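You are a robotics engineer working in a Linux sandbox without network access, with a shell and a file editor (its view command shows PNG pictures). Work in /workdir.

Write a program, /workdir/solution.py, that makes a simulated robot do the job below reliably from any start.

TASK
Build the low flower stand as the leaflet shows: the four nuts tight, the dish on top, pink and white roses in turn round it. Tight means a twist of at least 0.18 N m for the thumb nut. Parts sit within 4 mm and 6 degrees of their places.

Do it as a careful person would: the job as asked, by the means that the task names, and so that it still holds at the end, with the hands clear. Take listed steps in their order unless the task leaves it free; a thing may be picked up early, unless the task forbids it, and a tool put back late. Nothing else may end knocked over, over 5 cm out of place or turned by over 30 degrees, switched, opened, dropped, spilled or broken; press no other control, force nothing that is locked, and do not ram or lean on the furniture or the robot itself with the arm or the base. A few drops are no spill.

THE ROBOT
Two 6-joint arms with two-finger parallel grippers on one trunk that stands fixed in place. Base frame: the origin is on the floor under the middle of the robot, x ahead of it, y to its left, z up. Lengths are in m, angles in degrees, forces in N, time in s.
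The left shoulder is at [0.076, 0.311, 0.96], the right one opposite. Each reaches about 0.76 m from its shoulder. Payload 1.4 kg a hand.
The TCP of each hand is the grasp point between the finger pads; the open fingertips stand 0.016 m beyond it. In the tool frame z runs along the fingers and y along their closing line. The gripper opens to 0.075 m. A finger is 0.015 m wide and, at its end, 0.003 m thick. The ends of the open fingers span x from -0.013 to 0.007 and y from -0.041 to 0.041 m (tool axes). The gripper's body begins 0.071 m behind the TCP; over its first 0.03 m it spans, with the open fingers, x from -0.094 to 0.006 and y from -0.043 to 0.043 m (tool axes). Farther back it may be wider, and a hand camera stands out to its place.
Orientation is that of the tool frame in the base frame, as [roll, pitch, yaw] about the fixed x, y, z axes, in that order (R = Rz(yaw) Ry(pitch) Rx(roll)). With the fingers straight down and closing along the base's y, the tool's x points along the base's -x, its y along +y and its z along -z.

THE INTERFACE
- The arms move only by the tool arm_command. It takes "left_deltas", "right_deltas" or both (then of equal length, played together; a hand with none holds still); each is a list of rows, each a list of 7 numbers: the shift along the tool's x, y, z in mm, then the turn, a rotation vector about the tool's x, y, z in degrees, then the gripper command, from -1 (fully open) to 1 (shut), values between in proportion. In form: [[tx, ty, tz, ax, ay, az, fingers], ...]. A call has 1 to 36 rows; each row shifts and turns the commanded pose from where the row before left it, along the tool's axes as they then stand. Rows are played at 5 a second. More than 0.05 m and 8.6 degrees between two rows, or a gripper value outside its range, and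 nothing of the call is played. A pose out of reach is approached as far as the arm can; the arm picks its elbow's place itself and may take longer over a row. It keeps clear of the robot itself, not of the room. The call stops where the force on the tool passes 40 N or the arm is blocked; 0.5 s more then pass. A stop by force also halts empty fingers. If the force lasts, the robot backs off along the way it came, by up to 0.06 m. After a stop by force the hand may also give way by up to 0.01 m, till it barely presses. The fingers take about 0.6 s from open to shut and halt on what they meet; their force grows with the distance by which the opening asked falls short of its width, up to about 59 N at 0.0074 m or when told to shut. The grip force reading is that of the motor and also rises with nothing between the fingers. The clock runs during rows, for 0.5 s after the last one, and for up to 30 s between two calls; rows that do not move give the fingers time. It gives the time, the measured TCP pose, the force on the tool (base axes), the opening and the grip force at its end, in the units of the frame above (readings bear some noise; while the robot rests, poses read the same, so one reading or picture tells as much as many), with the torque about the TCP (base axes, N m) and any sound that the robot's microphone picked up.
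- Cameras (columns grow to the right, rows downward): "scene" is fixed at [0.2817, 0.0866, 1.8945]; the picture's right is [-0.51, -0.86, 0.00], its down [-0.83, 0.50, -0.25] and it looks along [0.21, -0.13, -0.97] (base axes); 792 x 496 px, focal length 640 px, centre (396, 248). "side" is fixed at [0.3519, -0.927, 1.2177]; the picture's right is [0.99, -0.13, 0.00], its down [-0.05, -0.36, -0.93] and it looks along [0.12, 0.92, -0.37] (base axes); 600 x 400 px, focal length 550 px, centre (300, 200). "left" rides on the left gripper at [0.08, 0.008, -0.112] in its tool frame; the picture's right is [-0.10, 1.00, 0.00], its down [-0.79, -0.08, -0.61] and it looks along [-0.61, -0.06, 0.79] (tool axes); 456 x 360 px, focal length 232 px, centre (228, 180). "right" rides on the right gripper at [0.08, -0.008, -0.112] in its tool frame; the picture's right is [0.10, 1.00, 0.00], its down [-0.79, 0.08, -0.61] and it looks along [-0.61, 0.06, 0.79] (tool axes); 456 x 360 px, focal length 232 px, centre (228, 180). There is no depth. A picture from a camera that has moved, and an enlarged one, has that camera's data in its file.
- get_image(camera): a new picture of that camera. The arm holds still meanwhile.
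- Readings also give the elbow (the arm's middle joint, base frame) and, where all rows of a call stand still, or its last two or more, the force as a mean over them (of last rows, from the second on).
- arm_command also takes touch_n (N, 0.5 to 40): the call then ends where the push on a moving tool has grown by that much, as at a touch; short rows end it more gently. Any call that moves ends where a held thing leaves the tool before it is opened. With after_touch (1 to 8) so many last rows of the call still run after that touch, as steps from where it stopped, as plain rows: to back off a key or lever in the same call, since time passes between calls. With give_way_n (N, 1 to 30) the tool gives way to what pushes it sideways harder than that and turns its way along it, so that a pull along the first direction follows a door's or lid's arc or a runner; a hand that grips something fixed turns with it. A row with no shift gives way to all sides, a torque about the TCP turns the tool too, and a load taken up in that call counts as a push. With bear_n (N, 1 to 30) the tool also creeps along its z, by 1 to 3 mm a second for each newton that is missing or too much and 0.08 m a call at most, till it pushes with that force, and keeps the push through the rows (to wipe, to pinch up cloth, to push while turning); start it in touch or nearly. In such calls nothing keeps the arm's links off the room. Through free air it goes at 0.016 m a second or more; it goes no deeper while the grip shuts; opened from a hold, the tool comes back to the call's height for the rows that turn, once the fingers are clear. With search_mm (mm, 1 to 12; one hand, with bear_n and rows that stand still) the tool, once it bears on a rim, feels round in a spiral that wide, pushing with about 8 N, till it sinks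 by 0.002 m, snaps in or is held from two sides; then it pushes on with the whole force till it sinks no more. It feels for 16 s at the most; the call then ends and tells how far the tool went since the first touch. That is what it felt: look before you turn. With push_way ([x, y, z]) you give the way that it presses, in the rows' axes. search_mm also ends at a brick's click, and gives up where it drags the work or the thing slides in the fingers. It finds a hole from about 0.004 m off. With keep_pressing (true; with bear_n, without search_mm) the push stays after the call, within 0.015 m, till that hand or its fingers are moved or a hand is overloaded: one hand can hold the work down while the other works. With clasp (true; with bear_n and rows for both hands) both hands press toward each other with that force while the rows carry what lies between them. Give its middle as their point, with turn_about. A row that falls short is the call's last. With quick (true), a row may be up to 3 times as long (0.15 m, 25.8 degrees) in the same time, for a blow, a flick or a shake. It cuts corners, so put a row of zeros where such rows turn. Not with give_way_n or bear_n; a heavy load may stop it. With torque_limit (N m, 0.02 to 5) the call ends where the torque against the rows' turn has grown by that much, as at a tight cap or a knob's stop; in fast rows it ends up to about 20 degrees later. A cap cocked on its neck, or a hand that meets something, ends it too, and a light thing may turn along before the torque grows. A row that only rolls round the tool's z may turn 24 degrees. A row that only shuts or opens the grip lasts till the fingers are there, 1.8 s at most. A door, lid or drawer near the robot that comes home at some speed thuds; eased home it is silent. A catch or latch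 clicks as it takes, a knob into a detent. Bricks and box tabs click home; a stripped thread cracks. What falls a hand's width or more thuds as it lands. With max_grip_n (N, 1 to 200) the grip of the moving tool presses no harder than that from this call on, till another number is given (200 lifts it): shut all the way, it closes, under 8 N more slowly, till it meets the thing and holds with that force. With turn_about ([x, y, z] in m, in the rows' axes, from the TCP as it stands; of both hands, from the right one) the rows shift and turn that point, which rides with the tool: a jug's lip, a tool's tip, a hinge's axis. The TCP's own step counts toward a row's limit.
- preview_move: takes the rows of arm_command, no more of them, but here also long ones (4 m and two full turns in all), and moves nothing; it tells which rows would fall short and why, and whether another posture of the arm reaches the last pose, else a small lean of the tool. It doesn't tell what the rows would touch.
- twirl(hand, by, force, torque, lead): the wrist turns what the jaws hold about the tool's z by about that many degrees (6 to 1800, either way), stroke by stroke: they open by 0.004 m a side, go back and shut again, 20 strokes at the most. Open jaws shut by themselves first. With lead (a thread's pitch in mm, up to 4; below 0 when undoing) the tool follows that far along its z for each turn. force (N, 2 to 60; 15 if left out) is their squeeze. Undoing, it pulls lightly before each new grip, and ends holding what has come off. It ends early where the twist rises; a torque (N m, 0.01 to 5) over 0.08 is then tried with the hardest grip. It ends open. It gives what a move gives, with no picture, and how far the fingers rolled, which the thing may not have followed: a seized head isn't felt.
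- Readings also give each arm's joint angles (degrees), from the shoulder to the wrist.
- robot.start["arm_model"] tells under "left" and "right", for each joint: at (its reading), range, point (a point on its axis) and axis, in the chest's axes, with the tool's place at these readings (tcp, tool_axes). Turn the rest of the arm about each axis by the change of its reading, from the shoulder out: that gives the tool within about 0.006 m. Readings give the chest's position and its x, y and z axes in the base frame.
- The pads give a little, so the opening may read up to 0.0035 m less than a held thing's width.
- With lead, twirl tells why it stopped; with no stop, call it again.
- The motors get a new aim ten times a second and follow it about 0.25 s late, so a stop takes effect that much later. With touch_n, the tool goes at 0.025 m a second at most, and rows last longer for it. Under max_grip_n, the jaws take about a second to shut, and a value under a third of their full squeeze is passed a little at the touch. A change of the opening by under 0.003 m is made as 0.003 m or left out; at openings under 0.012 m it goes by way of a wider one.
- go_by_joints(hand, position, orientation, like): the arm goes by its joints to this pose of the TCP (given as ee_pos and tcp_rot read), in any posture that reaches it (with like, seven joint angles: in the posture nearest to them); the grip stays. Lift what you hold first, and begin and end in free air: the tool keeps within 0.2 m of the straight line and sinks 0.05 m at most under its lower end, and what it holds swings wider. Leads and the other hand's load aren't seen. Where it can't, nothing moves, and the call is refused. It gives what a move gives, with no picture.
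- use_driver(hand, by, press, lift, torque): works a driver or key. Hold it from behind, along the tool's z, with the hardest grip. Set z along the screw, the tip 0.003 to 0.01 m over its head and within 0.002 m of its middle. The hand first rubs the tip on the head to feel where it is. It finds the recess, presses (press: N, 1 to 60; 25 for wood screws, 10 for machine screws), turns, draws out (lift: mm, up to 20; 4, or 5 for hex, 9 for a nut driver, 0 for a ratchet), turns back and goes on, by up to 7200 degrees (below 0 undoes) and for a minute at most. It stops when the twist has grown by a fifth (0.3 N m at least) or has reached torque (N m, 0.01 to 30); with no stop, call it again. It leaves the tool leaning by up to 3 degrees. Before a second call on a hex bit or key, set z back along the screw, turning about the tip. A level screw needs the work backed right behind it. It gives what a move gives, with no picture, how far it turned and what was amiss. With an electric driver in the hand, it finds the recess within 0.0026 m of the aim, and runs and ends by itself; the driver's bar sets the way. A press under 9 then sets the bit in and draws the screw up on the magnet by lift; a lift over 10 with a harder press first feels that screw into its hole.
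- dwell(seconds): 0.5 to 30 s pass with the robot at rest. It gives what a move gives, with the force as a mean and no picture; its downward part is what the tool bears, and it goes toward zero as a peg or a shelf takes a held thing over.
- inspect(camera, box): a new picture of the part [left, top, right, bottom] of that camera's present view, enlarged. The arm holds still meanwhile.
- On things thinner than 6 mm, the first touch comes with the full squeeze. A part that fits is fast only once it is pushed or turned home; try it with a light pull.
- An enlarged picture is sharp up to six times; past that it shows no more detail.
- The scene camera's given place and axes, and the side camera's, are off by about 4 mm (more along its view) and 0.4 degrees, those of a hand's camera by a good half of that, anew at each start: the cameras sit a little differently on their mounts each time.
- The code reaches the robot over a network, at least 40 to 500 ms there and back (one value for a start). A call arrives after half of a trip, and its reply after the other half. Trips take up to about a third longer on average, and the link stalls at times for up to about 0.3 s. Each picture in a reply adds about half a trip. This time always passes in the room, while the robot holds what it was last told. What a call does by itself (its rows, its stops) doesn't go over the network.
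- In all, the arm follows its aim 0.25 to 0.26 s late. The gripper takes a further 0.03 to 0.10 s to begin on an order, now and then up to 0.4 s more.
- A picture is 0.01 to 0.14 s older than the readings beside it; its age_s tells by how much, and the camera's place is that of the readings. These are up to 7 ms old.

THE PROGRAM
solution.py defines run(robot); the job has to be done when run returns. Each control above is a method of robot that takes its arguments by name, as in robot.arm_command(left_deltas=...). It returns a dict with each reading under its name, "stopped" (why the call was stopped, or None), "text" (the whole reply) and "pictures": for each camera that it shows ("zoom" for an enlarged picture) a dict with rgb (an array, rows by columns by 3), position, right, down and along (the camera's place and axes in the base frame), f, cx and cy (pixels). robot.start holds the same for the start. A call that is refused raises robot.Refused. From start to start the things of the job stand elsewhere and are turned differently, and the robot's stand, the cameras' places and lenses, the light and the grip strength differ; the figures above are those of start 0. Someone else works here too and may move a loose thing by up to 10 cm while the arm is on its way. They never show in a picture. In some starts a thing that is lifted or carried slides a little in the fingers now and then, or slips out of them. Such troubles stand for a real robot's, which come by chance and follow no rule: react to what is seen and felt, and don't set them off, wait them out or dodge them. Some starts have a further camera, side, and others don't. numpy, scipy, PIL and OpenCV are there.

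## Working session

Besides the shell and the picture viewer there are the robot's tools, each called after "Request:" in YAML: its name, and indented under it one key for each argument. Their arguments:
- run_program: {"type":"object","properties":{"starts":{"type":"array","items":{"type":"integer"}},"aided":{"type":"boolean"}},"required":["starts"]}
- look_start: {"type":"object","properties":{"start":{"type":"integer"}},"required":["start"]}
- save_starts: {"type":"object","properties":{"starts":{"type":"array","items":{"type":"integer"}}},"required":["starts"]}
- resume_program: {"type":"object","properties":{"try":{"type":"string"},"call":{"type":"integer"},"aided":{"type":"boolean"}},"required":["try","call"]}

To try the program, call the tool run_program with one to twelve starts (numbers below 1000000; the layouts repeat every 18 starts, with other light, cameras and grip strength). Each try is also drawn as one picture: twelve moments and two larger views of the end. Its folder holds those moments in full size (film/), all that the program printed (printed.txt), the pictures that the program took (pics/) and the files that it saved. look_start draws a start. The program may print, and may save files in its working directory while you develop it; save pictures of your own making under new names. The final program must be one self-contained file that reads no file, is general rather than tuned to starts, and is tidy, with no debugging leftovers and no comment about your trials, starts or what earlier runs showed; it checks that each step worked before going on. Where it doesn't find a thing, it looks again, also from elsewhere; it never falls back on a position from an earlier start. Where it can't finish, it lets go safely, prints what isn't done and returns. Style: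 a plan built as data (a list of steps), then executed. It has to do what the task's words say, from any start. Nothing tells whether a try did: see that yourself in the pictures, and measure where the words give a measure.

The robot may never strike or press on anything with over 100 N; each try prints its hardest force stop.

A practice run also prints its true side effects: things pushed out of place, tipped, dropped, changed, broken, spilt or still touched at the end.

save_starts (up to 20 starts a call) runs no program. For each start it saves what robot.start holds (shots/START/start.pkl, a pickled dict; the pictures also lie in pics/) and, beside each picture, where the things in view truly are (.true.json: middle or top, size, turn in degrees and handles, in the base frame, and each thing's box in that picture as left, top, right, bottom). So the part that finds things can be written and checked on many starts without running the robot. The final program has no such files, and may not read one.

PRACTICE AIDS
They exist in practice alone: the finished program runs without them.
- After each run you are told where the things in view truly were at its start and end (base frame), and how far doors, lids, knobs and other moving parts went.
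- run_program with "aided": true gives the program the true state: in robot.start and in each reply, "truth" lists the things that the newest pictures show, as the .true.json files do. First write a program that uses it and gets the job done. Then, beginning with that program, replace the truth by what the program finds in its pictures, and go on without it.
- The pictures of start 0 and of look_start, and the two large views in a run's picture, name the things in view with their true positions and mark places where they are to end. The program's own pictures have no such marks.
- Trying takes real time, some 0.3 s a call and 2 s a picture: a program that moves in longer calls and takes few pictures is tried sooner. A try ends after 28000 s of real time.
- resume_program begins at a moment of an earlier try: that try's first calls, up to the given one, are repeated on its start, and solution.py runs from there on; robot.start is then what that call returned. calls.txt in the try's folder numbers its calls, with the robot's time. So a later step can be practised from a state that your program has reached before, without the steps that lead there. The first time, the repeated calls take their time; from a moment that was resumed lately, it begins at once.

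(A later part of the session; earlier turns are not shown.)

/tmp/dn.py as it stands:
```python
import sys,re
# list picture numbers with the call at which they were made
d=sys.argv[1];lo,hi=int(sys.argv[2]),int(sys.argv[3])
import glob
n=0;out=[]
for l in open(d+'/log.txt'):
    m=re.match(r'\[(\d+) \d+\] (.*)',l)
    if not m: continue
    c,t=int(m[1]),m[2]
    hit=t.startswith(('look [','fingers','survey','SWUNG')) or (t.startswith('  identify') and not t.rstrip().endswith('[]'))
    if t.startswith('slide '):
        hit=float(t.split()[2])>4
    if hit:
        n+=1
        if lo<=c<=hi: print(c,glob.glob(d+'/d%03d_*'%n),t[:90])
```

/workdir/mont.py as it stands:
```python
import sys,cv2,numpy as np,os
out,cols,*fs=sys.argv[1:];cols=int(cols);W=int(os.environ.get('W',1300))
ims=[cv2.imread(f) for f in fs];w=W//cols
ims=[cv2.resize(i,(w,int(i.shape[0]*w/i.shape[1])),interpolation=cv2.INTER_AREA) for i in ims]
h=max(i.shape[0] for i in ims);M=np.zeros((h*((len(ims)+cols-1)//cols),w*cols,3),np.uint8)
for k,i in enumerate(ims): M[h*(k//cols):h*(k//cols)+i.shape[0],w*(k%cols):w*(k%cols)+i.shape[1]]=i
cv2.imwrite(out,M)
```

View /tmp/m.jpg

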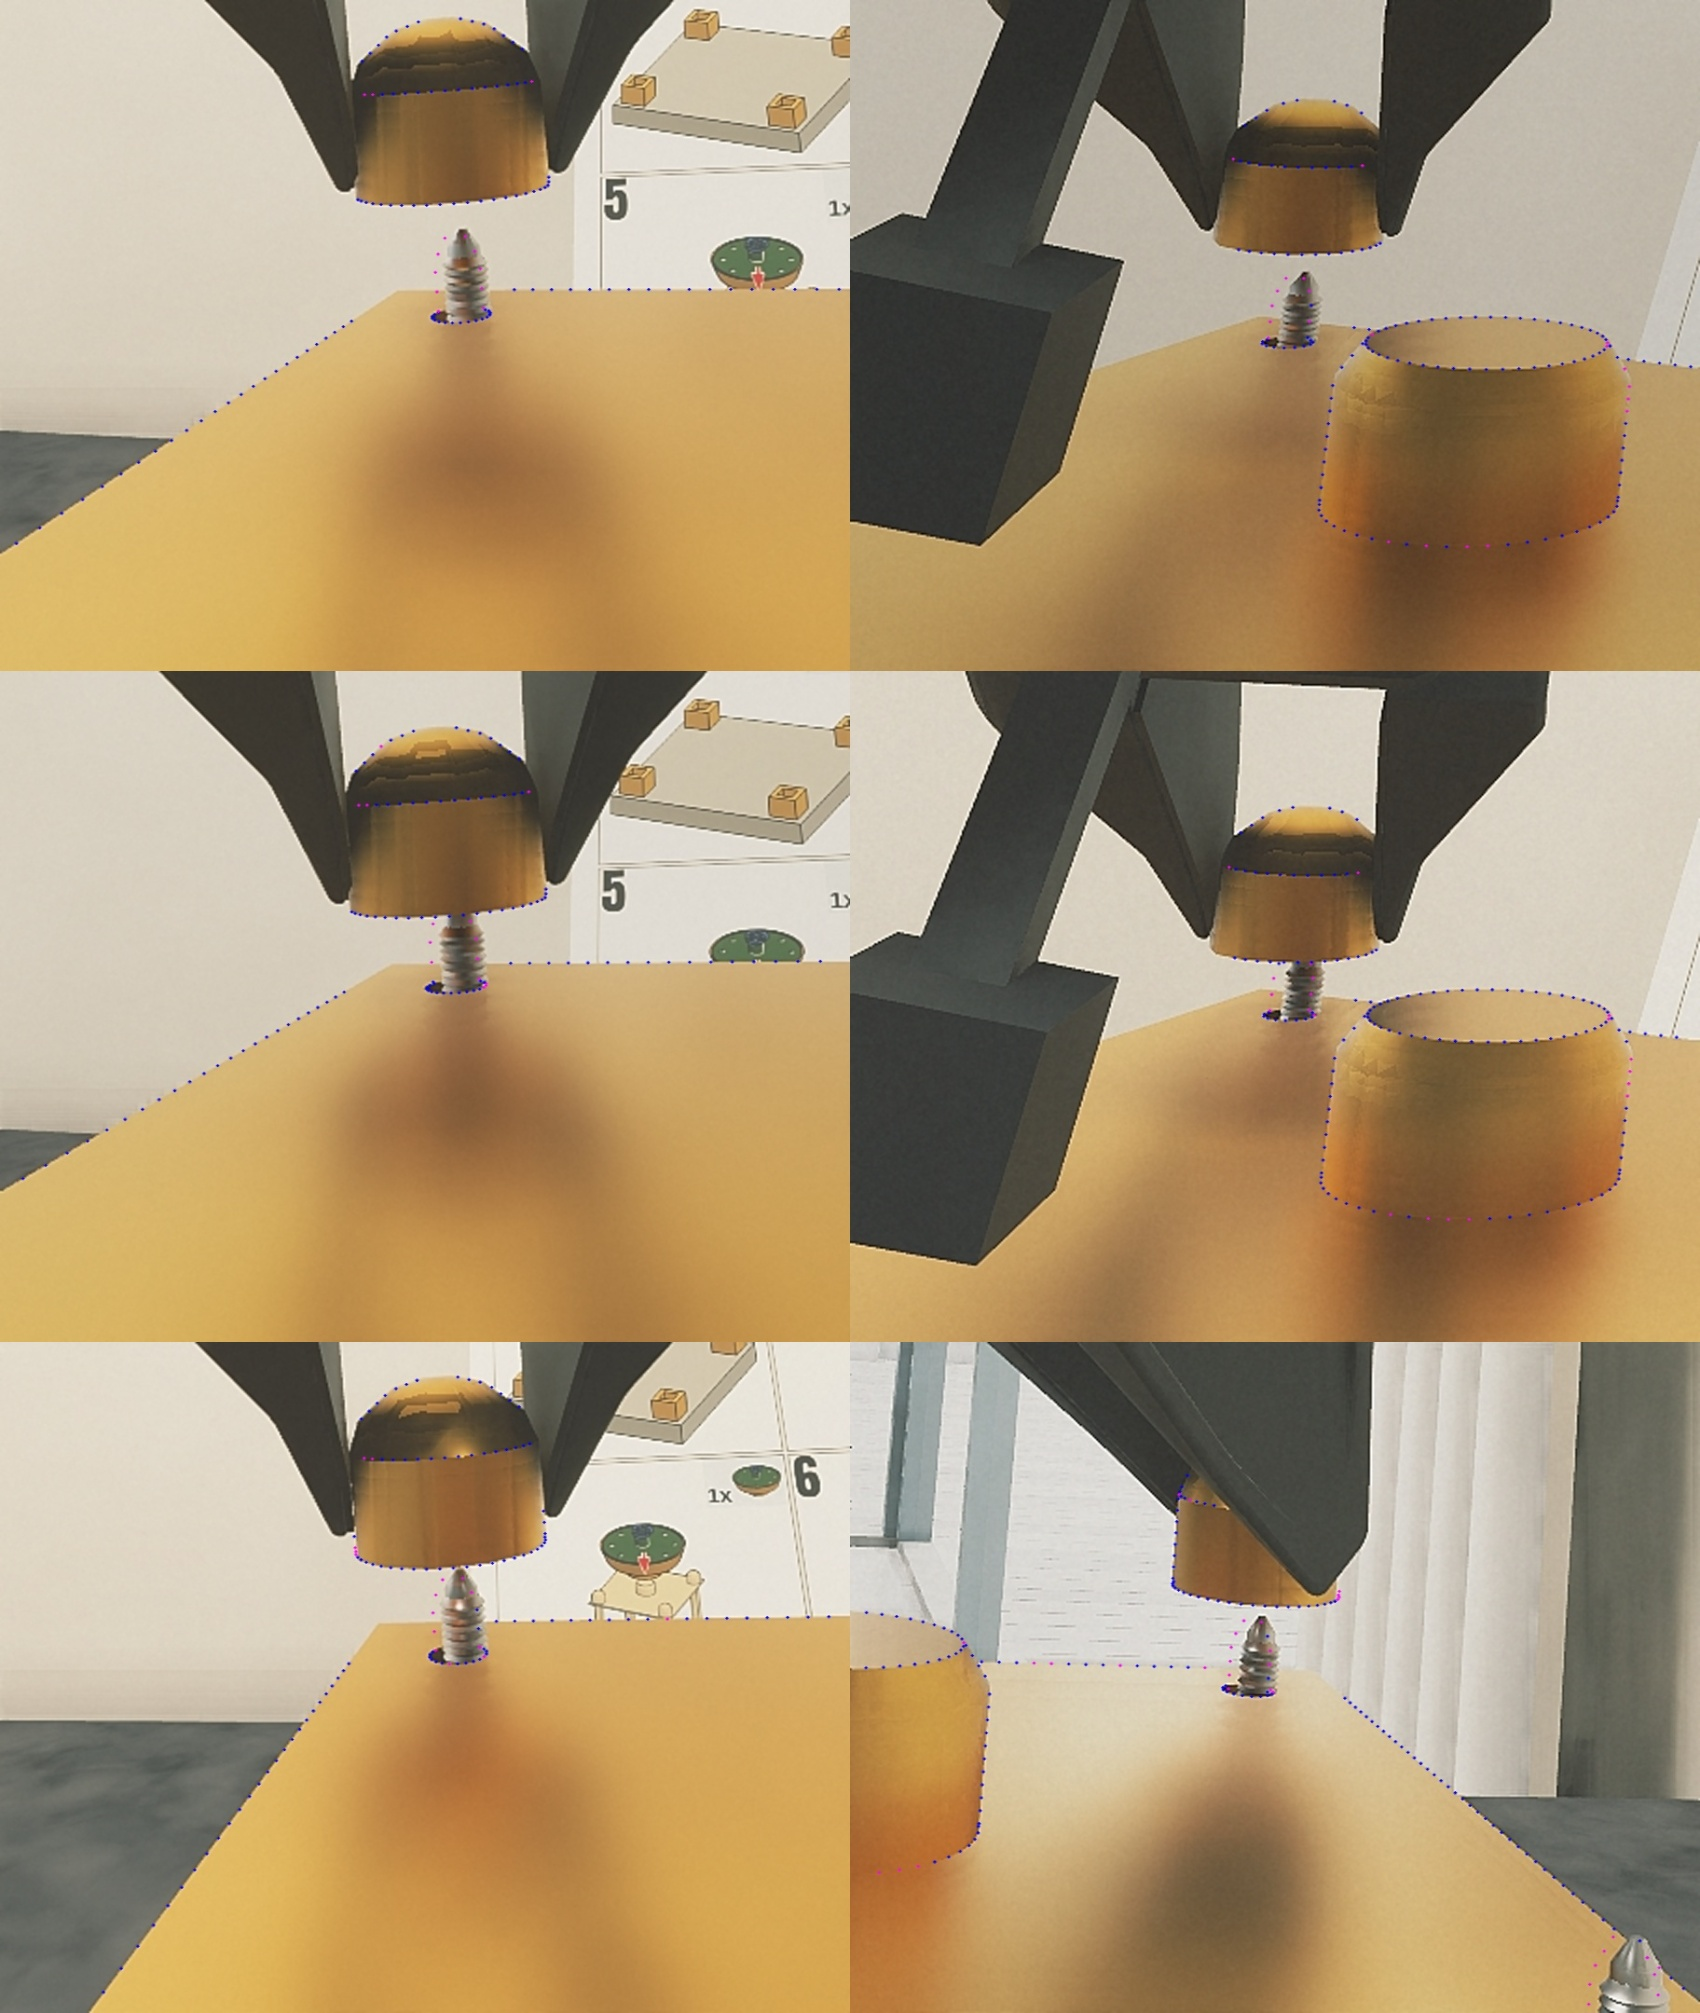

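```bash
cd /workdir; d=runs/033_start58; awk '/CHECKPOINT the dish/,/DONE the dish/' $d/log.txt | grep -v "   settle" | cut -c1-190 | head -90; python /tmp/dn.py $d 795 870
```

```text
[765 1759] CHECKPOINT the dish
[766 1762] route left 0 0 [30. 30.]
[768 1770] route right 0 0 [30. 30.]
[771 1778]   closer rose rack 212 243 [-0.03  0.02 -0.   -0.   -0.    0.  ]
[771 1778] fetch dish right 1.08 [ 0.65 -0.19  0.74] 50
[773 1781] route right 0 0 [30.   29.21]
[775 1788] lock right 281 209 [ 0.92 -0.9   1.72  0.17 -0.12 -0.45]
[775 1788]   stand 65 60 [ 0.14  0.09 -0.01 -0.   -0.01 -0.01]
[775 1788] look [('dish', [(216, 177)], array([ 1.43,  0.33, -0.  , -0.  ,  0.  ,  0.17]))]
[777 1791] lock right 268 204 [ 1.26 -0.5   0.65  0.06 -0.23  0.03]
[777 1791]   stand 53 53 [ 0.02  0.03 -0.14  0.02  0.06 -0.  ]
[777 1791] look [('dish', [(214, 158)], array([-0.15, -0.08, -0.  , -0.  ,  0.  , -0.12]))]
[781 1802] settle miss [ 1.11 -0.29  1.74 -0.   -0.27 -0.26] [-0.03 -0.08 -0.51  0.1   0.14 -0.03]
[782 1803] shut 0.0397 29.7 [ 0.86 -0.01  1.59  0.01 -0.16 -0.09]
[783 1806] lifted 0.0397 25.2
[784 1806] route right 0.17 0.04 [29.52 15.93]
[785 1812] watch 0.11 1.15
[785 1812] route left 0 0 [30. 30.]
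[786 1813] route left 0 0 [30. 30.]
[789 1820] lock right 0 0 [0. 0. 0. 0. 0. 0.]
[789 1820] lock right 0 0 [0. 0. 0. 0. 0. 0.]
[789 1820] lock left 578 485 [ 1.68  1.28  1.68 -0.12  0.01  0.36]
[789 1820]   stand 559 476 [-0.13 -0.06  0.02  0.    0.    0.05]
[789 1820] look [('dish', [(215, 136)], array([-0.02, -2.25, -0.46,  0.04, -0.33,  0.83]))]
[794 1829] lock right 7 5 [ 0.08  0.57  0.85  0.07 -0.02 -0.01]
[794 1829] lock left 523 444 [ 0.1  -0.35 -0.03 -0.01  0.05 -0.05]
[794 1829]   stand 498 423 [ 0.07 -0.11 -0.03  0.01  0.   -0.  ]
[794 1829] look [('dish', [(243, 138)], array([ 0.6 , -0.41,  0.78,  0.08, -0.11,  0.2 ]))]
[794 1829] hover [-1.41  0.54 -2.38 -0.24  0.46 -0.36] [ 0.03  0.26 -0.77  0.43  0.06  0.02]
[799 1839] lock right 7 5 [ 0.13  0.82  0.74  0.07 -0.03  0.  ]
[799 1839] lock left 526 439 [ 0.19 -0.53  0.34 -0.03 -0.02 -0.06]
[799 1839]   stand 503 418 [ 0.07 -0.14 -0.05  0.02 -0.01 -0.01]
[799 1839] look [('dish', [(243, 140)], array([ 0.11, -0.08, -0.18, -0.01, -0.  ,  0.03]))]
[799 1839] hover [-0.7  -0.2  -2.59 -0.19  0.26 -0.07] [ 0.09  0.43 -0.36  0.12 -0.02  0.02]
[800 1844] sunk [10.31  7.53 16.97  1.48 -3.03 -0.04]
[803 1846] lock right 13 11 [ 0.57 -0.57  1.02 -0.05 -0.05 -0.  ]
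[803 1846] lock left 510 419 [ 0.13 -0.31  0.17  0.   -0.02 -0.06]
[803 1846]   stand 485 399 [ 0.07 -0.09 -0.02  0.02 -0.01 -0.02]
[803 1846] look [('dish', [(235, 80)], array([-1.15,  0.15,  0.02,  0.63,  0.06, -0.49]))]
[806 1849] lock right 0 0 [0. 0. 0. 0. 0. 0.]
[806 1849] lock right 0 0 [0. 0. 0. 0. 0. 0.]
[806 1849] lock left 515 431 [ 0.12 -0.1   0.04  0.01 -0.02 -0.05]
[806 1849]   stand 490 413 [ 0.06 -0.02 -0.01  0.01 -0.01 -0.02]
[806 1849] look [('dish', [(242, 93)], array([-0.28, -0.51, -0.82,  0.06,  0.5 , -0.4 ]))]
[807 1849] lock left 231 197 [-0.03 -0.14  0.15  0.04 -0.02 -0.02]
[807 1849]   stand 231 198 [-0.   -0.07  0.11  0.04 -0.   -0.  ]
[807 1849] SWUNG 102 247 [ 0.1  -0.    0.06  0.07 -0.08 -0.35]
[807 1849] TROUBLE the dish is not seen in the fingers 
[810 1854] route left 0 0 [30. 30.]
[813 1861]   closer rose rack 59 63 [ 0.1  -0.04 -0.   -0.   -0.    0.  ]
[814 1863] route right 0 0 [ 5.09 15.93]
[815 1864] watch 0.09 1.13
[815 1864] route left 0 0 [30. 30.]
[816 1865] route left 0 0 [30. 30.]
[819 1872] lock right 0 0 [0. 0. 0. 0. 0. 0.]
[819 1872] lock right 0 0 [0. 0. 0. 0. 0. 0.]
[819 1872] lock left 578 488 [ 1.23  0.74  0.88 -0.1   0.09  0.31]
[819 1872]   stand 562 483 [-0.03  0.04  0.12  0.01  0.03  0.02]
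[819 1872] look [('dish', [(203, 90)], array([-2.47, -0.49,  1.79, -0.33,  1.44,  0.04]))]
[820 1872] lock left 247 205 [-0.08 -0.08  0.23  0.04 -0.03 -0.01]
[820 1872]   stand 247 205 [-0.06 -0.01  0.09  0.03 -0.02  0.  ]
[820 1872] SWUNG 97 224 [-0.07  0.27 -0.03  0.25  0.07 -0.31]
[820 1872] TROUBLE the dish is not seen in the fingers 
[823 1877] route left 0 0 [30. 30.]
[826 1884]   closer rose rack 79 82 [ 0.    0.02 -0.   -0.   -0.    0.03]
[827 1886] route right 0 0 [19.13 15.93]
[828 1887] watch 0.1 1.22
[828 1887] route left 0 0 [30. 30.]
[829 1888] route left 0 0 [30. 30.]
[832 1894] lock right 0 0 [0. 0. 0. 0. 0. 0.]
[832 1894] lock right 0 0 [0. 0. 0. 0. 0. 0.]
[832 1894] lock left 559 482 [ 0.79  1.19  1.47 -0.26 -0.02  0.36]
[832 1894]   stand 554 484 [-0.21 -0.03  0.01 -0.01  0.    0.04]
[832 1894] look [('dish', [(245, 101)], array([-0.39, -0.93, -0.44, -0.97,  0.53, -4.11]))]
[833 1894] lock left 308 254 [-0.02 -0.13  0.29  0.03 -0.01 -0.02]
[833 1894]   stand 308 254 [-0.   -0.04  0.15  0.03  0.   -0.  ]
[833 1894] SWUNG 138 243 [ 0.96 -4.58 -0.99 -1.37  0.35 -1.02]
[833 1894] TROUBLE the dish is not seen in the fingers 
[836 1899] route left 0 0 [30. 30.]
[839 1905]   closer rose rack 72 76 [-0.04 -0.   -0.   -0.   -0.   -0.03]
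[839 1905] RELAY dish [0.41 0.26 0.74] 0
[840 1907] route by search right 1
[843 1917] lock right 0 0 [0. 0. 0. 0. 0. 0.]
[843 1917] lock right 0 0 [0. 0. 0. 0. 0. 0.]
[844 1921] sunk [-0.23  2.56  4.09  0.63 -0.19 -0.06]
[848 1928] route right 0.04 0 [20.1 30. ]
[852 1940]   closer rose rack 212 243 [-0.07  0.01 -0.   -0.   -0.    0.  ]
[853 1940]   peak (268, 402) 38.2
[854 1940]   identify (268, 402) 0.0 [(0.98, 0), (0.43, 37), (0.42, 39), (0.41, 39), (0.37, 39)]
[854 1940] SEARCH dish scene [0.   0.98] (array([0.41, 0.26, 0.74]), 0)
799 ['runs/033_start58/d113_look.jpg'] look [('dish', [(243, 140)], array([ 0.11, -0.08, -0.18, -0.01, -0.  ,  0.03]))]
803 ['runs/033_start58/d114_look.jpg'] look [('dish', [(235, 80)], array([-1.15,  0.15,  0.02,  0.63,  0.06, -0.49]))]
806 ['runs/033_start58/d115_look.jpg'] look [('dish', [(242, 93)], array([-0.28, -0.51, -0.82,  0.06,  0.5 , -0.4 ]))]
807 ['runs/033_start58/d116_swung.jpg'] SWUNG 102 247 [ 0.1  -0.    0.06  0.07 -0.08 -0.35]
819 ['runs/033_start58/d117_look.jpg'] look [('dish', [(203, 90)], array([-2.47, -0.49,  1.79, -0.33,  1.44,  0.04]))]
820 ['runs/033_start58/d118_swung.jpg'] SWUNG 97 224 [-0.07  0.27 -0.03  0.25  0.07 -0.31]
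832 ['runs/033_start58/d119_look.jpg'] look [('dish', [(245, 101)], array([-0.39, -0.93, -0.44, -0.97,  0.53, -4.11]))]
833 ['runs/033_start58/d120_swung.jpg'] SWUNG 138 243 [ 0.96 -4.58 -0.99 -1.37  0.35 -1.02]
854 ['runs/033_start58/d121_identify.jpg']   identify (268, 402) 0.0 [(0.98, 0), (0.43, 37), (0.42, 39), (0.41, 39), (0.37, 39)]
858 ['runs/033_start58/d122_look.jpg'] look [('dish', [(216, 162)], array([ 0.55, -1.03,  0.  ,  0.  , -0.  , -0.  ]))]
860 ['runs/033_start58/d123_look.jpg'] look [('dish', [(223, 162)], array([ 0.36,  0.02,  0.  , -0.  , -0.  , -0.24]))]
```

```bash
cd /workdir; d=runs/033_start64; awk '/CHECKPOINT the dish/,/DONE the dish/' $d/log.txt | grep -v "   settle\|lock left\|  stand" | cut -c1-190 | head -90; python /tmp/dn.py $d 695 800
```

```text
[673 1496] CHECKPOINT the dish
[674 1498] route left 0 0 [30. 30.]
[676 1505] route right 0 0 [30. 30.]
[678 1512] fetch dish right 1.09 [ 0.63 -0.26  0.74] 50
[680 1515] route right 0 0 [30.   29.16]
[682 1521] lock right 212 180 [ 1.15 -0.36  1.15  0.32 -0.01 -0.02]
[682 1521] look [('dish', [(212, 180)], array([-0.9 ,  0.31, -0.  , -0.  , -0.  ,  0.07]))]
[684 1523] lock right 211 159 [ 0.18  0.24  0.51  0.15 -0.09 -0.01]
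[684 1523] look [('dish', [(208, 160)], array([ 0.75, -0.53, -0.  , -0.  ,  0.  , -0.04]))]
[685 1525] settle miss [ 0.   -0.83  1.38 -0.23 -0.02 -0.16] [-0.05  0.25 -0.47  0.06  0.31  0.1 ]
[686 1526] shut 0.0395 30.1 [-0.17 -0.33  1.01 -0.22 -0.02 -0.06]
[687 1529] lifted 0.0395 29.9
[688 1530] route right 0.12 0.04 [26.46 15.95]
[689 1535] watch 0.12 1.14
[689 1535] route left 0 0 [30. 30.]
[690 1536] route left 0 0 [30. 30.]
[693 1543] lock right 0 0 [0. 0. 0. 0. 0. 0.]
[693 1543] lock right 0 0 [0. 0. 0. 0. 0. 0.]
[693 1543] look [('dish', [(200, 141)], array([-0.15, -1.89,  0.36, -0.29, -0.35, -0.15]))]
[699 1554] lock right 7 6 [-0.2   1.52  0.72  0.13 -0.01  0.  ]
[699 1554] look [('dish', [(239, 155)], array([ 0.23,  0.36,  0.7 , -0.15, -0.1 , -0.08]))]
[699 1554] hover [-0.44 -0.49  0.95  0.14 -0.07  0.11] [-0.02 -0.07  0.02 -0.03 -0.08 -0.06]
[700 1558] sunk [10.37  5.8  18.07  1.48 -3.08  0.46]
[703 1560] lock right 47 37 [-1.14  0.15 -1.04 -0.06 -0.01  0.09]
[703 1560] look [('dish', [(217, 86), (248, 97)], array([ 1.19,  0.95, -0.53, -0.14,  0.1 ,  0.12]))]
[706 1563] lock right 8 7 [ 0.13  0.47  1.3   0.08 -0.05 -0.01]
[706 1563] look [('dish', [(241, 93)], array([ 1.55,  0.12,  0.8 ,  0.53, -0.39,  1.6 ]))]
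[707 1563] SWUNG 97 236 [ 7.64  5.24  0.63  4.04 -6.19  0.37]
[707 1563] TROUBLE the dish is not seen in the fingers 
[710 1567] route left 0 0 [30. 30.]
[713 1574]   closer rose rack 49 54 [ 0.14  0.02 -0.   -0.    0.    0.03]
[714 1575] route right 0 0 [10.8  15.95]
[715 1576] watch 0.09 1.11
[715 1576] route left 0 0 [30. 30.]
[716 1577] route left 0 0 [30. 30.]
[719 1584] lock right 0 0 [0. 0. 0. 0. 0. 0.]
[719 1584] lock right 0 0 [0. 0. 0. 0. 0. 0.]
[719 1584] look [('dish', [(204, 89)], array([ 2.68, -0.83, -2.17,  1.77, -0.41, -0.39]))]
[720 1584] SWUNG 111 239 [ 5.27  5.86  1.71  3.67 -4.99 -0.09]
[720 1584] TROUBLE the dish is not seen in the fingers 
[723 1588] route left 0 0 [30. 30.]
[726 1594]   closer rose rack 45 50 [-0. -0. -0. -0.  0. -0.]
[727 1595] route right 0 0 [12.15 15.96]
[728 1597] watch 0.08 1.1
[728 1597] route left 0 0 [30. 30.]
[729 1598] route left 0 0 [30. 30.]
[732 1604] lock right 0 0 [0. 0. 0. 0. 0. 0.]
[732 1604] lock right 0 0 [0. 0. 0. 0. 0. 0.]
[732 1604] look [('dish', [(193, 91)], array([-0.56,  3.18,  0.91, -0.09, -0.6 ,  1.31]))]
[738 1615] lock right 16 10 [ 0.27  1.22  0.57  0.07 -0.04  0.03]
[738 1615] lock right 19 15 [-1.93 -0.07  0.87  0.51 -0.48  0.75]
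[738 1615] look [('dish', [(249, 128)], array([ 0.29, -1.16, -1.35,  0.6 , -0.11, -0.12]))]
[738 1615] hover [-0.45  1.32  1.01 -0.53  0.05  0.31] [ 0.01 -0.41  0.1  -0.09 -0.04 -0.05]
[743 1625] lock right 17 12 [-0.74  1.13 -0.02  0.06  0.03  0.04]
[743 1625] look [('dish', [(240, 114)], array([ 1.07, -2.02, -0.57, -0.11, -0.27,  1.03]))]
[743 1625] hover [-0.26  1.28  2.51  0.23  0.17 -1.02] [ 0.01 -0.06 -0.04  0.07 -0.07 -0.05]
[746 1629] lock right 7 6 [ 0.22  1.55  0.12  0.08 -0.03  0.04]
[746 1629] look [('dish', [(246, 126)], array([ 0.81, -0.2 ,  0.14, -0.11, -0.49,  0.11]))]
[746 1629] hover [-0.8   0.47 -3.08  0.    0.66 -0.19] [ 0.02  0.05  0.06 -0.03 -0.11  0.  ]
[747 1634] sunk [ 8.84  3.64 14.92  1.17 -2.51 -0.06]
[750 1636] lock right 11 9 [ 0.18  0.8   0.03  0.03 -0.01  0.03]
[750 1636] look [('dish', [(238, 126)], array([-1.91, -0.53,  0.03, -0.37, -0.28, -0.83]))]
[750 1636] sits dish [ 0.88  1.54 17.74  0.   -1.02 -1.05]
[753 1638] lock right 0 0 [0. 0. 0. 0. 0. 0.]
[753 1638] lock right 0 0 [0. 0. 0. 0. 0. 0.]
[753 1638] look [('dish', [(239, 136)], array([-1.9 ,  1.84,  2.25, -0.82,  0.64, -0.02]))]
[758 1646] lock right 12 9 [ 0.37  2.15  0.79  0.13 -0.06  0.05]
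[758 1646] look [('dish', [(242, 144)], array([-0.33,  0.51,  0.49, -0.28,  0.08, -0.13]))]
[758 1646] hover [ 0.8  -0.57  1.01  0.29 -0.28  0.09] [ 0.04  0.   -0.17  0.07 -0.12 -0.04]
[759 1650] sunk [10.88  6.25 17.28  1.59 -2.99  0.13]
[762 1652] lock right 14 10 [-0.13  1.41 -0.17  0.08  0.02  0.02]
[762 1652] look [('dish', [(237, 88)], array([-1.27, -0.04, -0.69,  0.49, -0.32, -0.33]))]
[765 1654] lock right 0 0 [0. 0. 0. 0. 0. 0.]
[765 1654] lock right 0 0 [0. 0. 0. 0. 0. 0.]
[765 1654] look [('dish', [(219, 96)], array([-1.04, -0.36,  0.87, -0.26,  1.47,  0.63]))]
[766 1654] SWUNG 99 229 [-0.53  1.16  0.8   0.75  0.36 -0.06]
[766 1654] TROUBLE the dish is not seen in the fingers 
[769 1658] route left 0 0 [30. 30.]
[772 1665]   closer rose rack 44 48 [-0.04 -0.03 -0.   -0.    0.   -0.04]
[772 1665] RELAY dish [ 0.63 -0.17  0.74] 0
[773 1666] route by search right 0
[775 1672] lock right 53 11 [ 0.04 -0.37 -1.27 -0.07  0.03 -0.01]
[775 1672] lock right 84 81 [ 3.77  4.13  0.64  0.56 -0.75  1.86]
[775 1672] look [('dish', [(203, 97)], array([ 0.21,  0.09, -0.67, -0.1 ,  0.17, -0.02]))]
[776 1676] sunk [-4.37  2.05  0.85  0.22  0.58 -0.31]
[780 1682] route right 0 0 [ 8.76 30.  ]
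[783 1688]   peak (410, 148) 34.0
[784 1688]   identify (410, 148) 0.0 [(0.92, 0), (0.47, 44), (0.45, 41), (0.42, 39), (0.41, 38)]
[784 1688] SEARCH dish scene [0.   0.92] (array([ 0.62, -0.17,  0.74]), 0)
[784 1688] fetch dish right 0.99 [ 0.62 -0.17  0.74] 55
699 ['runs/033_start64/d088_look.jpg'] look [('dish', [(239, 155)], array([ 0.23,  0.36,  0.7 , -0.15, -0.1 , -0.08]))]
703 ['runs/033_start64/d089_look.jpg'] look [('dish', [(217, 86), (248, 97)], array([ 1.19,  0.95, -0.53, -0.14,  0.1 ,  0.12]))]
706 ['runs/033_start64/d090_look.jpg'] look [('dish', [(241, 93)], array([ 1.55,  0.12,  0.8 ,  0.53, -0.39,  1.6 ]))]
707 ['runs/033_start64/d091_swung.jpg'] SWUNG 97 236 [ 7.64  5.24  0.63  4.04 -6.19  0.37]
719 ['runs/033_start64/d092_look.jpg'] look [('dish', [(204, 89)], array([ 2.68, -0.83, -2.17,  1.77, -0.41, -0.39]))]
720 ['runs/033_start64/d093_swung.jpg'] SWUNG 111 239 [ 5.27  5.86  1.71  3.67 -4.99 -0.09]
732 ['runs/033_start64/d094_look.jpg'] look [('dish', [(193, 91)], array([-0.56,  3.18,  0.91, -0.09, -0.6 ,  1.31]))]
738 ['runs/033_start64/d095_look.jpg'] look [('dish', [(249, 128)], array([ 0.29, -1.16, -1.35,  0.6 , -0.11, -0.12]))]
743 ['runs/033_start64/d096_look.jpg'] look [('dish', [(240, 114)], array([ 1.07, -2.02, -0.57, -0.11, -0.27,  1.03]))]
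746 ['runs/033_start64/d097_look.jpg'] look [('dish', [(246, 126)], array([ 0.81, -0.2 ,  0.14, -0.11, -0.49,  0.11]))]
750 ['runs/033_start64/d098_look.jpg'] look [('dish', [(238, 126)], array([-1.91, -0.53,  0.03, -0.37, -0.28, -0.83]))]
753 ['runs/033_start64/d099_look.jpg'] look [('dish', [(239, 136)], array([-1.9 ,  1.84,  2.25, -0.82,  0.64, -0.02]))]
758 ['runs/033_start64/d100_look.jpg'] look [('dish', [(242, 144)], array([-0.33,  0.51,  0.49, -0.28,  0.08, -0.13]))]
762 ['runs/033_start64/d101_look.jpg'] look [('dish', [(237, 88)], array([-1.27, -0.04, -0.69,  0.49, -0.32, -0.33]))]
765 ['runs/033_start64/d102_look.jpg'] look [('dish', [(219, 96)], array([-1.04, -0.36,  0.87, -0.26,  1.47,  0.63]))]
766 ['runs/033_start64/d103_swung.jpg'] SWUNG 99 229 [-0.53  1.16  0.8   0.75  0.36 -0.06]
775 ['runs/033_start64/d104_look.jpg'] look [('dish', [(203, 97)], array([ 0.21,  0.09, -0.67, -0.1 ,  0.17, -0.02]))]
784 ['runs/033_start64/d105_identify.jpg']   identify (410, 148) 0.0 [(0.92, 0), (0.47, 44), (0.45, 41), (0.42, 39), (0.41, 38)]
788 ['runs/033_start64/d106_look.jpg'] look [('dish', [(222, 181)], array([ 0.41, -0.11, -0.  ,  0.  ,  0.  , -0.21]))]
790 ['runs/033_start64/d107_look.jpg'] look [('dish', [(219, 177)], array([-0.68, -0.26,  0.  ,  0.  ,  0.  , -0.23]))]
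800 ['runs/033_start64/d108_look.jpg'] look [('dish', [(228, 156)], array([-1.72, -2.  ,  1.06, -0.15, -0.49, -1.57]))]
```

```bash
cd /workdir; d=runs/033_start64; W=1700 python mont.py /tmp/m.jpg 2 $d/d088_look.jpg runs/033_start58/d113_look.jpg $d/d090_look.jpg runs/033_start58/d114_look.jpg; W=1700 python mont.py /tmp/m2.jpg 1 $d/d089_look.jpg; for d in runs/033* runs/030*; do echo -n "$d: "; grep "sits dish" $d/log.txt | cut -d' ' -f5- | tr '\n' ' '; echo; done
```

```text
runs/033_start53: [ 0.29 -0.34 -0.38 -0.01  0.11  0.09] [ 0.33  0.17 -0.1   0.02  0.08  0.17] 
runs/033_start54: [ 0.1  -0.13  0.14 -0.25  0.15 -0.52] [ 0.09 -0.16  0.17 -0.27  0.15 -0.53] 
runs/033_start55: [-0.25 -0.36  0.41 -0.14  0.01 -1.75] [-0.33 -0.17  0.36  0.03  0.09 -1.7 ] 
runs/033_start56: [ 0.41  0.03  0.19  0.01  0.12 -0.1 ] [ 0.42 -0.28  0.13 -0.12  0.05 -0.08] 
runs/033_start57: [-0.79  0.02  0.27 -0.04 -0.19  0.23] [-0.72 -0.08  0.27 -0.02 -0.1   0.32] 
runs/033_start58: [ 0.24 -0.03  0.38 -0.09  0.23 -0.13] [ 0.25 -0.3   0.46 -0.15  0.18 -0.15] 
runs/033_start59: 
runs/033_start60: 
runs/033_start61: [ 0.33 -0.03 -0.01 -0.02  0.05 -0.99] [ 0.45 -0.23  0.06 -0.04  0.03 -0.88] 
runs/033_start62: [-0.36 -0.79  0.36 -0.22 -0.19  0.55] [-0.61 -0.7   0.24 -0.12  0.05  0.33] 
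runs/033_start63: [-0.9   0.76  0.34 -0.26  0.14 -2.54] [-0.86  0.7   0.47 -0.29  0.21 -2.12] 
runs/033_start64: [ 0.88  1.54 17.74  0.   -1.02 -1.05] [-0.38 -1.79 -0.15 -0.24  0.11  2.41] [-0.38  0.41 -0.1   0.06  0.1   2.47] 
runs/030_start41: [ 0.95 -0.43  0.2  -0.14  0.04 -0.69] [ 0.93 -0.35  0.19 -0.07  0.06 -0.67] 
runs/030_start42: [ 1.25 -0.67 -0.07  0.09 -0.05  1.44] [ 0.6  -0.12  0.18 -0.06 -0.07  1.33] 
runs/030_start43: [-0.78  0.15 -0.32  0.22  0.03 -0.  ] [-0.75  0.13 -0.21  0.22  0.01  0.09] 
runs/030_start44: [-1.07  0.04  0.58 -0.66 -0.21 -1.12] [-1.06  0.28  0.25  0.05 -0.02 -0.95] 
runs/030_start45: [ 0.65 -1.52  0.04 -0.63 -0.02 -2.59] [-0.62  0.61  0.17 -0.12  0.06 -2.7 ] 
runs/030_start46: [-0.18 -1.25  0.11 -0.1   0.02  0.49] [-0.73 -0.76  0.31 -0.15  0.08  0.31] 
runs/030_start47: 
runs/030_start48: [-0.19  0.44  0.12 -0.09 -0.06  0.72] [-0.09  0.09  0.05 -0.05  0.02  0.68] 
runs/030_start49: 
runs/030_start50: 
runs/030_start51: [-0.17 -0.36 -0.01 -0.06  0.09 -0.9 ] [-0.14 -0.43  0.1  -0.11  0.07 -0.87] 
runs/030_start52: [ 0.83 -0.37  0.13 -0.02  0.07  1.74] [ 0.56 -0.26  0.24 -0.12 -0.01  1.84] 
```

View /tmp/m.jpg

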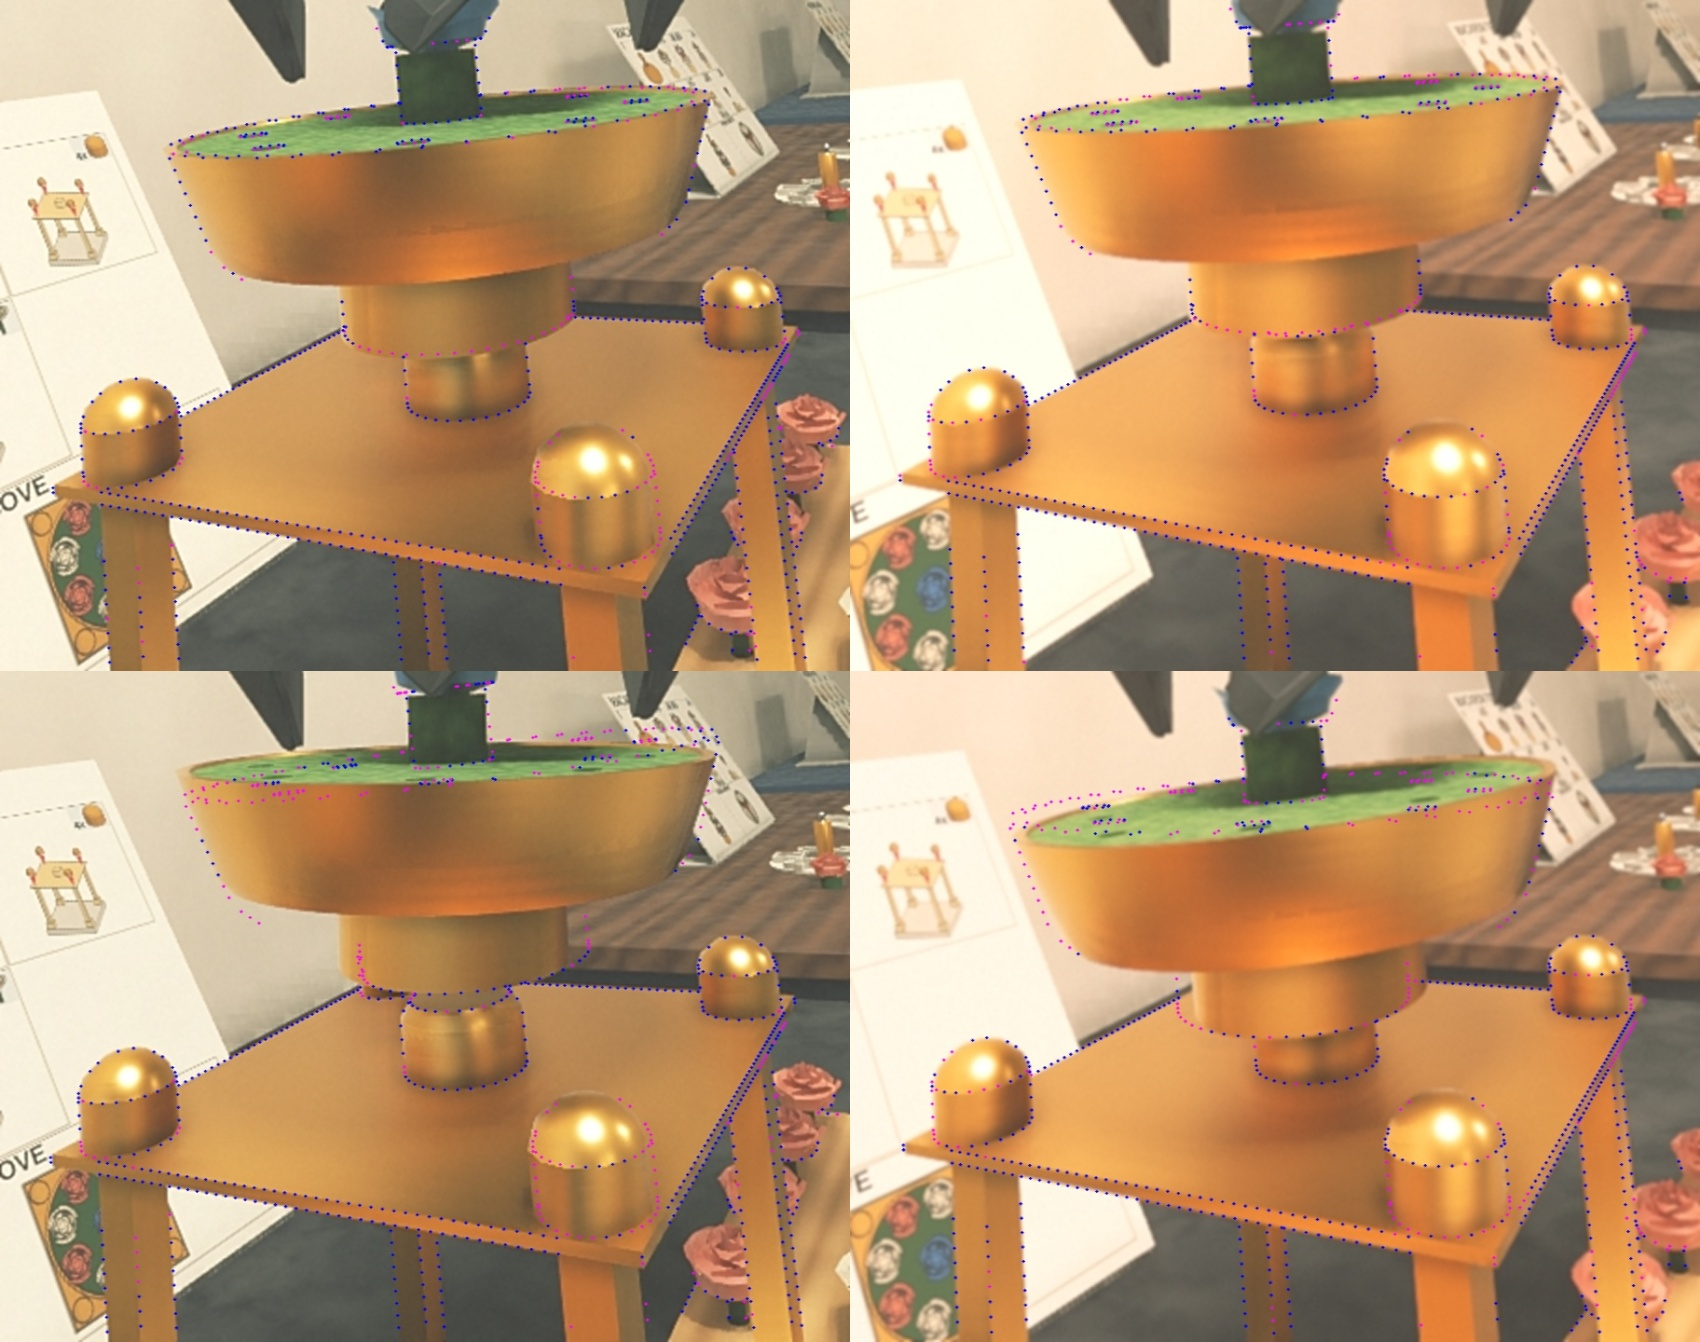

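View /tmp/m2.jpg

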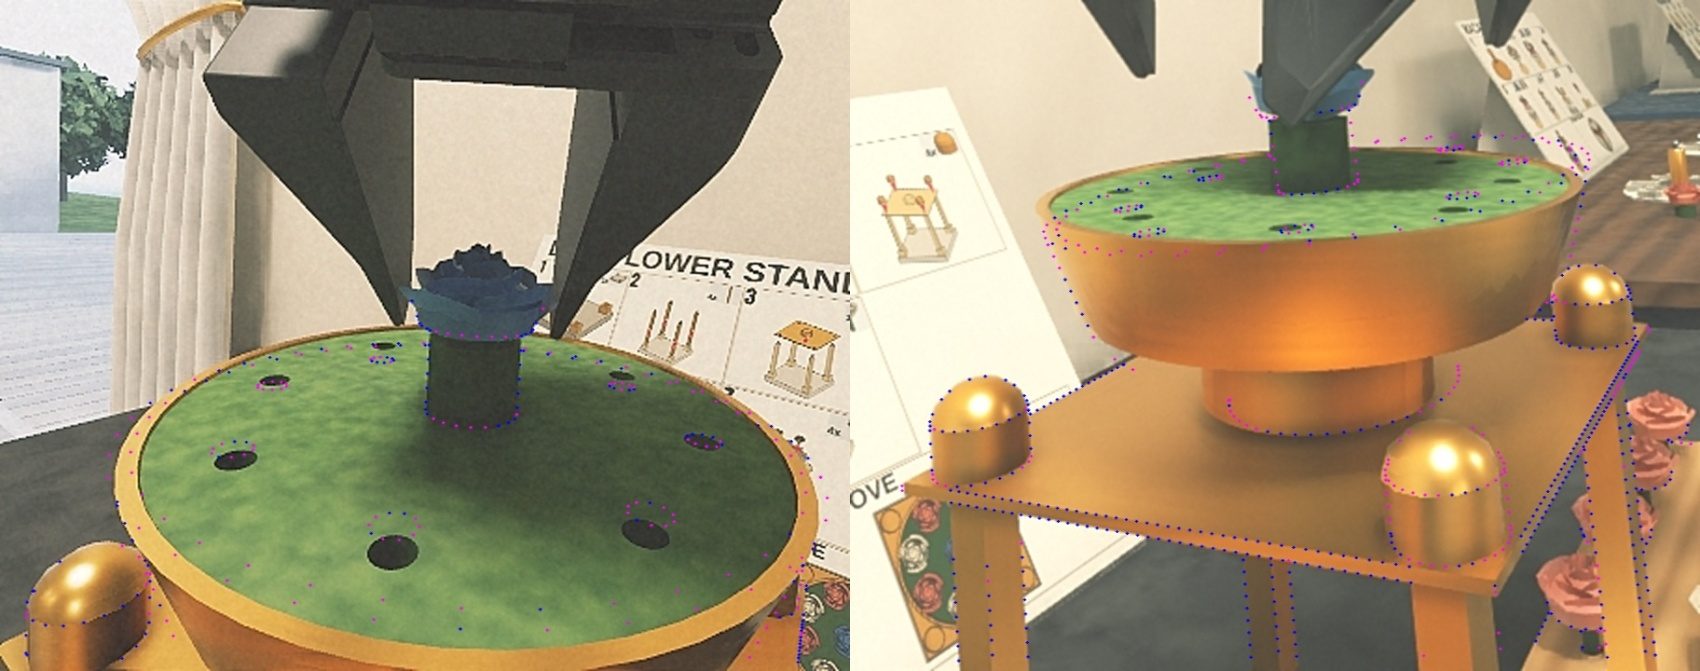

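```bash
cd /workdir; cat dev/off.py | head -80; cat /tmp/t9.py | head -30
```

```text
"""offline helpers: exec(open('/workdir/dev/off.py').read())"""
import runpy,os,json,glob,sys
os.chdir('/tmp')
exec(compile(open('/workdir/solution.py').read(),'/workdir/solution.py','exec'))
def start(s): return pickle.load(open('/workdir/shots/%d/start.pkl'%s,'rb'))
class Fake:
    class Refused(Exception): pass
    def __init__(s,st):
        s.start=st;s.t=0;s.op={a:.075 for a in('left','right')};s.width=0;s.rows=0
        s.T={a:pose(Rotation.from_euler('xyz',st[a+'_tcp_rot'],degrees=True).as_matrix(),st[a+'_ee_pos']) for a in('left','right')}
    def reply(s):
        r=dict(clock=s.t,stopped=None,text='',pictures={})
        for a,T in s.T.items(): r.update({a+'_ee_pos':T[:3,3].copy(),a+'_tcp_rot':Rotation.from_matrix(T[:3,:3]).as_euler('xyz',degrees=True),a+'_opening':s.op[a],a+'_contact_force':[0,0,0],a+'_ft_torque':[0,0,0],a+'_gripper_force':0})
        return r
    def arm_command(s,**k):
        for a in s.T:
            for r in k.get(a+'_deltas',[]):
                r=np.array(r);m=3 if k.get("quick") else 1;assert norm(r[:3])<=50*m and norm(r[3:6])<=8.6*m and abs(r[6])<=1
                s.T[a]=s.T[a]@pose(rot(r[3:6]*DEG),r[:3]*MM);s.t+=.2;s.op[a]=max((1-r[6])/2*.075,s.width)
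        s.t+=.8;return s.reply()
    def go_by_joints(s,hand,position,orientation):
        s.T[hand]=pose(Rotation.from_euler('xyz',orientation,degrees=True).as_matrix(),position);s.t+=1;return s.reply()
    def dwell(s,seconds): s.t+=seconds;return s.reply()
    def get_image(s,camera): return dict(pictures=s.start['pictures'])
class Tape:
    def __init__(s,t): s.t=list(t)
    def inspect(s,**k): return dict(pictures={n:dict(p,rgb=cv2.imdecode(p['rgb'],1)) for n,p in s.t.pop(0).items()})
    get_image=inspect
def untape(run,call):
    name,state,tape=pickle.load(open(glob.glob('/workdir/runs/%s*/lk%d.pkl'%(run,call))[0],'rb'))
    a,k=loads(state,Tape(tape));return name,a,k
def layout(s):
    """a Work on a perfect, blind robot, with the things of saved start s"""
    fake=Fake(start(s));w=Builder(Room(fake));room=w.room;f='/tmp/lay%d.pkl'%s
    if not os.path.exists(f):
        v=room.view(room.scene);tr=json.load(open(glob.glob('/workdir/shots/%d/pics/*scene.true.json'%s)[0]))
        tr=tr if isinstance(tr,list) else next(x for x in tr.values() if isinstance(x,list))
        get=lambda n:np.array([t['centre'] for t in tr if n in t['name']]);turn=lambda n:next(t['yaw'] for t in tr if n in t['name'])*DEG
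        def put(n,p,yaw): t=room.add(n);t.T=upright((p[0],p[1],TABLE),yaw);return t
        put('dish',get('dish')[0],turn('dish')+math.pi/2);put('plate',get('plate')[0],turn('plate'));put('post rack',get('post').mean(0),turn('post')+math.pi/2);put('rose rack',get('rose').mean(0),turn('rose'))
        for p in get('nut'): put('nut',p,0)
        b=room.add('base')
        if not room.find(b,v,norm(GRID-[.55,.02])<.07): b.T=upright((.54,0,TABLE));print('base guessed',s)
        while len(room.named('nut'))<4:
            n=room.add('nut')
            if not room.find(n,v): n.T=upright((.3+.06*(len(room.named('nut'))-3),.42,TABLE));print('nut guessed',s)
        if not room.find(room.add('leaflet'),v,(norm(GRID)>norm(b.p[:2]))&(norm(GRID-b.p[:2])<.45)): room.things.pop();print('no leaflet',s)
        pickle.dump([(t.name,t.T) for t in room.things if not t.holder],open(f,'wb'));room.things=[]
    for n,T in pickle.load(open(f,'rb')): room.add(n).T=T
    for i,r in enumerate(room.named('rose')): r.tint='pink' if sum(o.p[0]<r.p[0] for o in room.named('rose') if norm(o.p-r.p)<.065 and abs((inv(r.T)@o.T)[1,3])>.04) else 'white'
    room.map_table(room.view(room.scene))
    w.sockets=sorted(SOCKETS,key=lambda k:-norm(apply(w.base.T,k)[:2]))
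    return w,fake
def blind():
    def look(self,arms,points=None,free=None):
        r=getattr(self.robot,"_r",self.robot);r.t+=.7*len(arms);return {(None,t):(200,200) for t in self.things}
    Room.look=look;Room.find_fingers=lambda s,a:True;Room.slide_of=lambda s,a:0
    Handling.sits=lambda s,p,g,l=1:True
    Arm.bear=lambda s,steps,point,dither=1,**k:s.play([s.solve(shifted(T,UP*f[2]*.0005))+s.offset(s.q) for T,f in steps],**k)
    grip=Handling.grip;R=lambda s:getattr(s.room.robot,"_r",s.room.robot)
    def gr(self,arm,part,g): R(self).width=(GRIPS[part.name].width-.5)*MM;grip(self,arm,part,g)
    Handling.grip=gr
    tg=Builder.tighten
    Builder.tighten=lambda s,a,p:tg(s,a,p[:4]) or True
    Builder.nut_height=lambda s,a,n,p:n.p[2]-p[2,3]
    def review(s):
        s.park_both()
        for t in s.things:
            if t.lost:
                t.lost=False;l=min(RESTS[t.name][:2],key=lambda l:abs(l-lean_of(t.T)/DEG));b=math.atan2(t.T[1,2],t.T[0,2]) if l else yaw_of(t.T)
                t.T=t.shape.rested(rot(UP*b)@rot((0,l*DEG,0)),np.append(apply(t.T,t.shape.bounds[0])[:2],TABLE))
    Room.review=review
    Arm.offset=lambda s,q,force=0:s.trim
exec(open('/workdir/dev/off.py').read())
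SHOWING[0]=0
os.makedirs('/tmp/o7',exist_ok=True);os.chdir('/tmp/o7')
ims=[]
for run,ck,before,pic,name in (('030_start47',251,280,297,'nut'),('030_start49',411,449,466,'nut'),('030_start50',397,433,448,'nut'),('030_start43',881,None,None,'rose')):
    _,a,k=untape(run,ck);room=a[0];part=next(iter(a[3] if len(a)>3 else k['free']))
    pics=sorted(glob.glob('/workdir/runs/%s/pics/*_scene.png'%run))
    if pic is None: f=pics[-3];f0=[p for p in pics if int(os.path.basename(p)[:-10])<1100][-1]
    else: f='/workdir/runs/%s/pics/%03d_scene.png'%(run,pic);f0='/workdir/runs/%s/pics/%03d_scene.png'%(run,before)
    def V(f):
        j=json.load(open(f[:-4]+'.json')) if os.path.exists(f[:-4]+'.json') else None
        L=room.lenses[room.scene];return View(dict(rgb=cv2.imread(f)[:,:,::-1],f=L.f,cx=L.centre[0]+.5,cy=L.centre[1]+.5),room.scene,[])
    if part.holder: part.ride(None)
    room.earlier=V(f0).smooth;room.map_table(V(pics[1]));v=V(f);im=cv2.imread(f);n=[0]
    def ident(view,pixel,part): n[0]+=1;cv2.putText(im,str(n[0]),pixel,0,.5,(255,0,255),2);cv2.circle(im,pixel,2,(0,0,255),-1);return 0,None
    room.identify=ident;part.lost=False;LOG(run,part.name)
    room.search(v,part);ims.append(im)
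montage(ims,2,'/tmp/m.jpg');print(open('log.txt').read())
```

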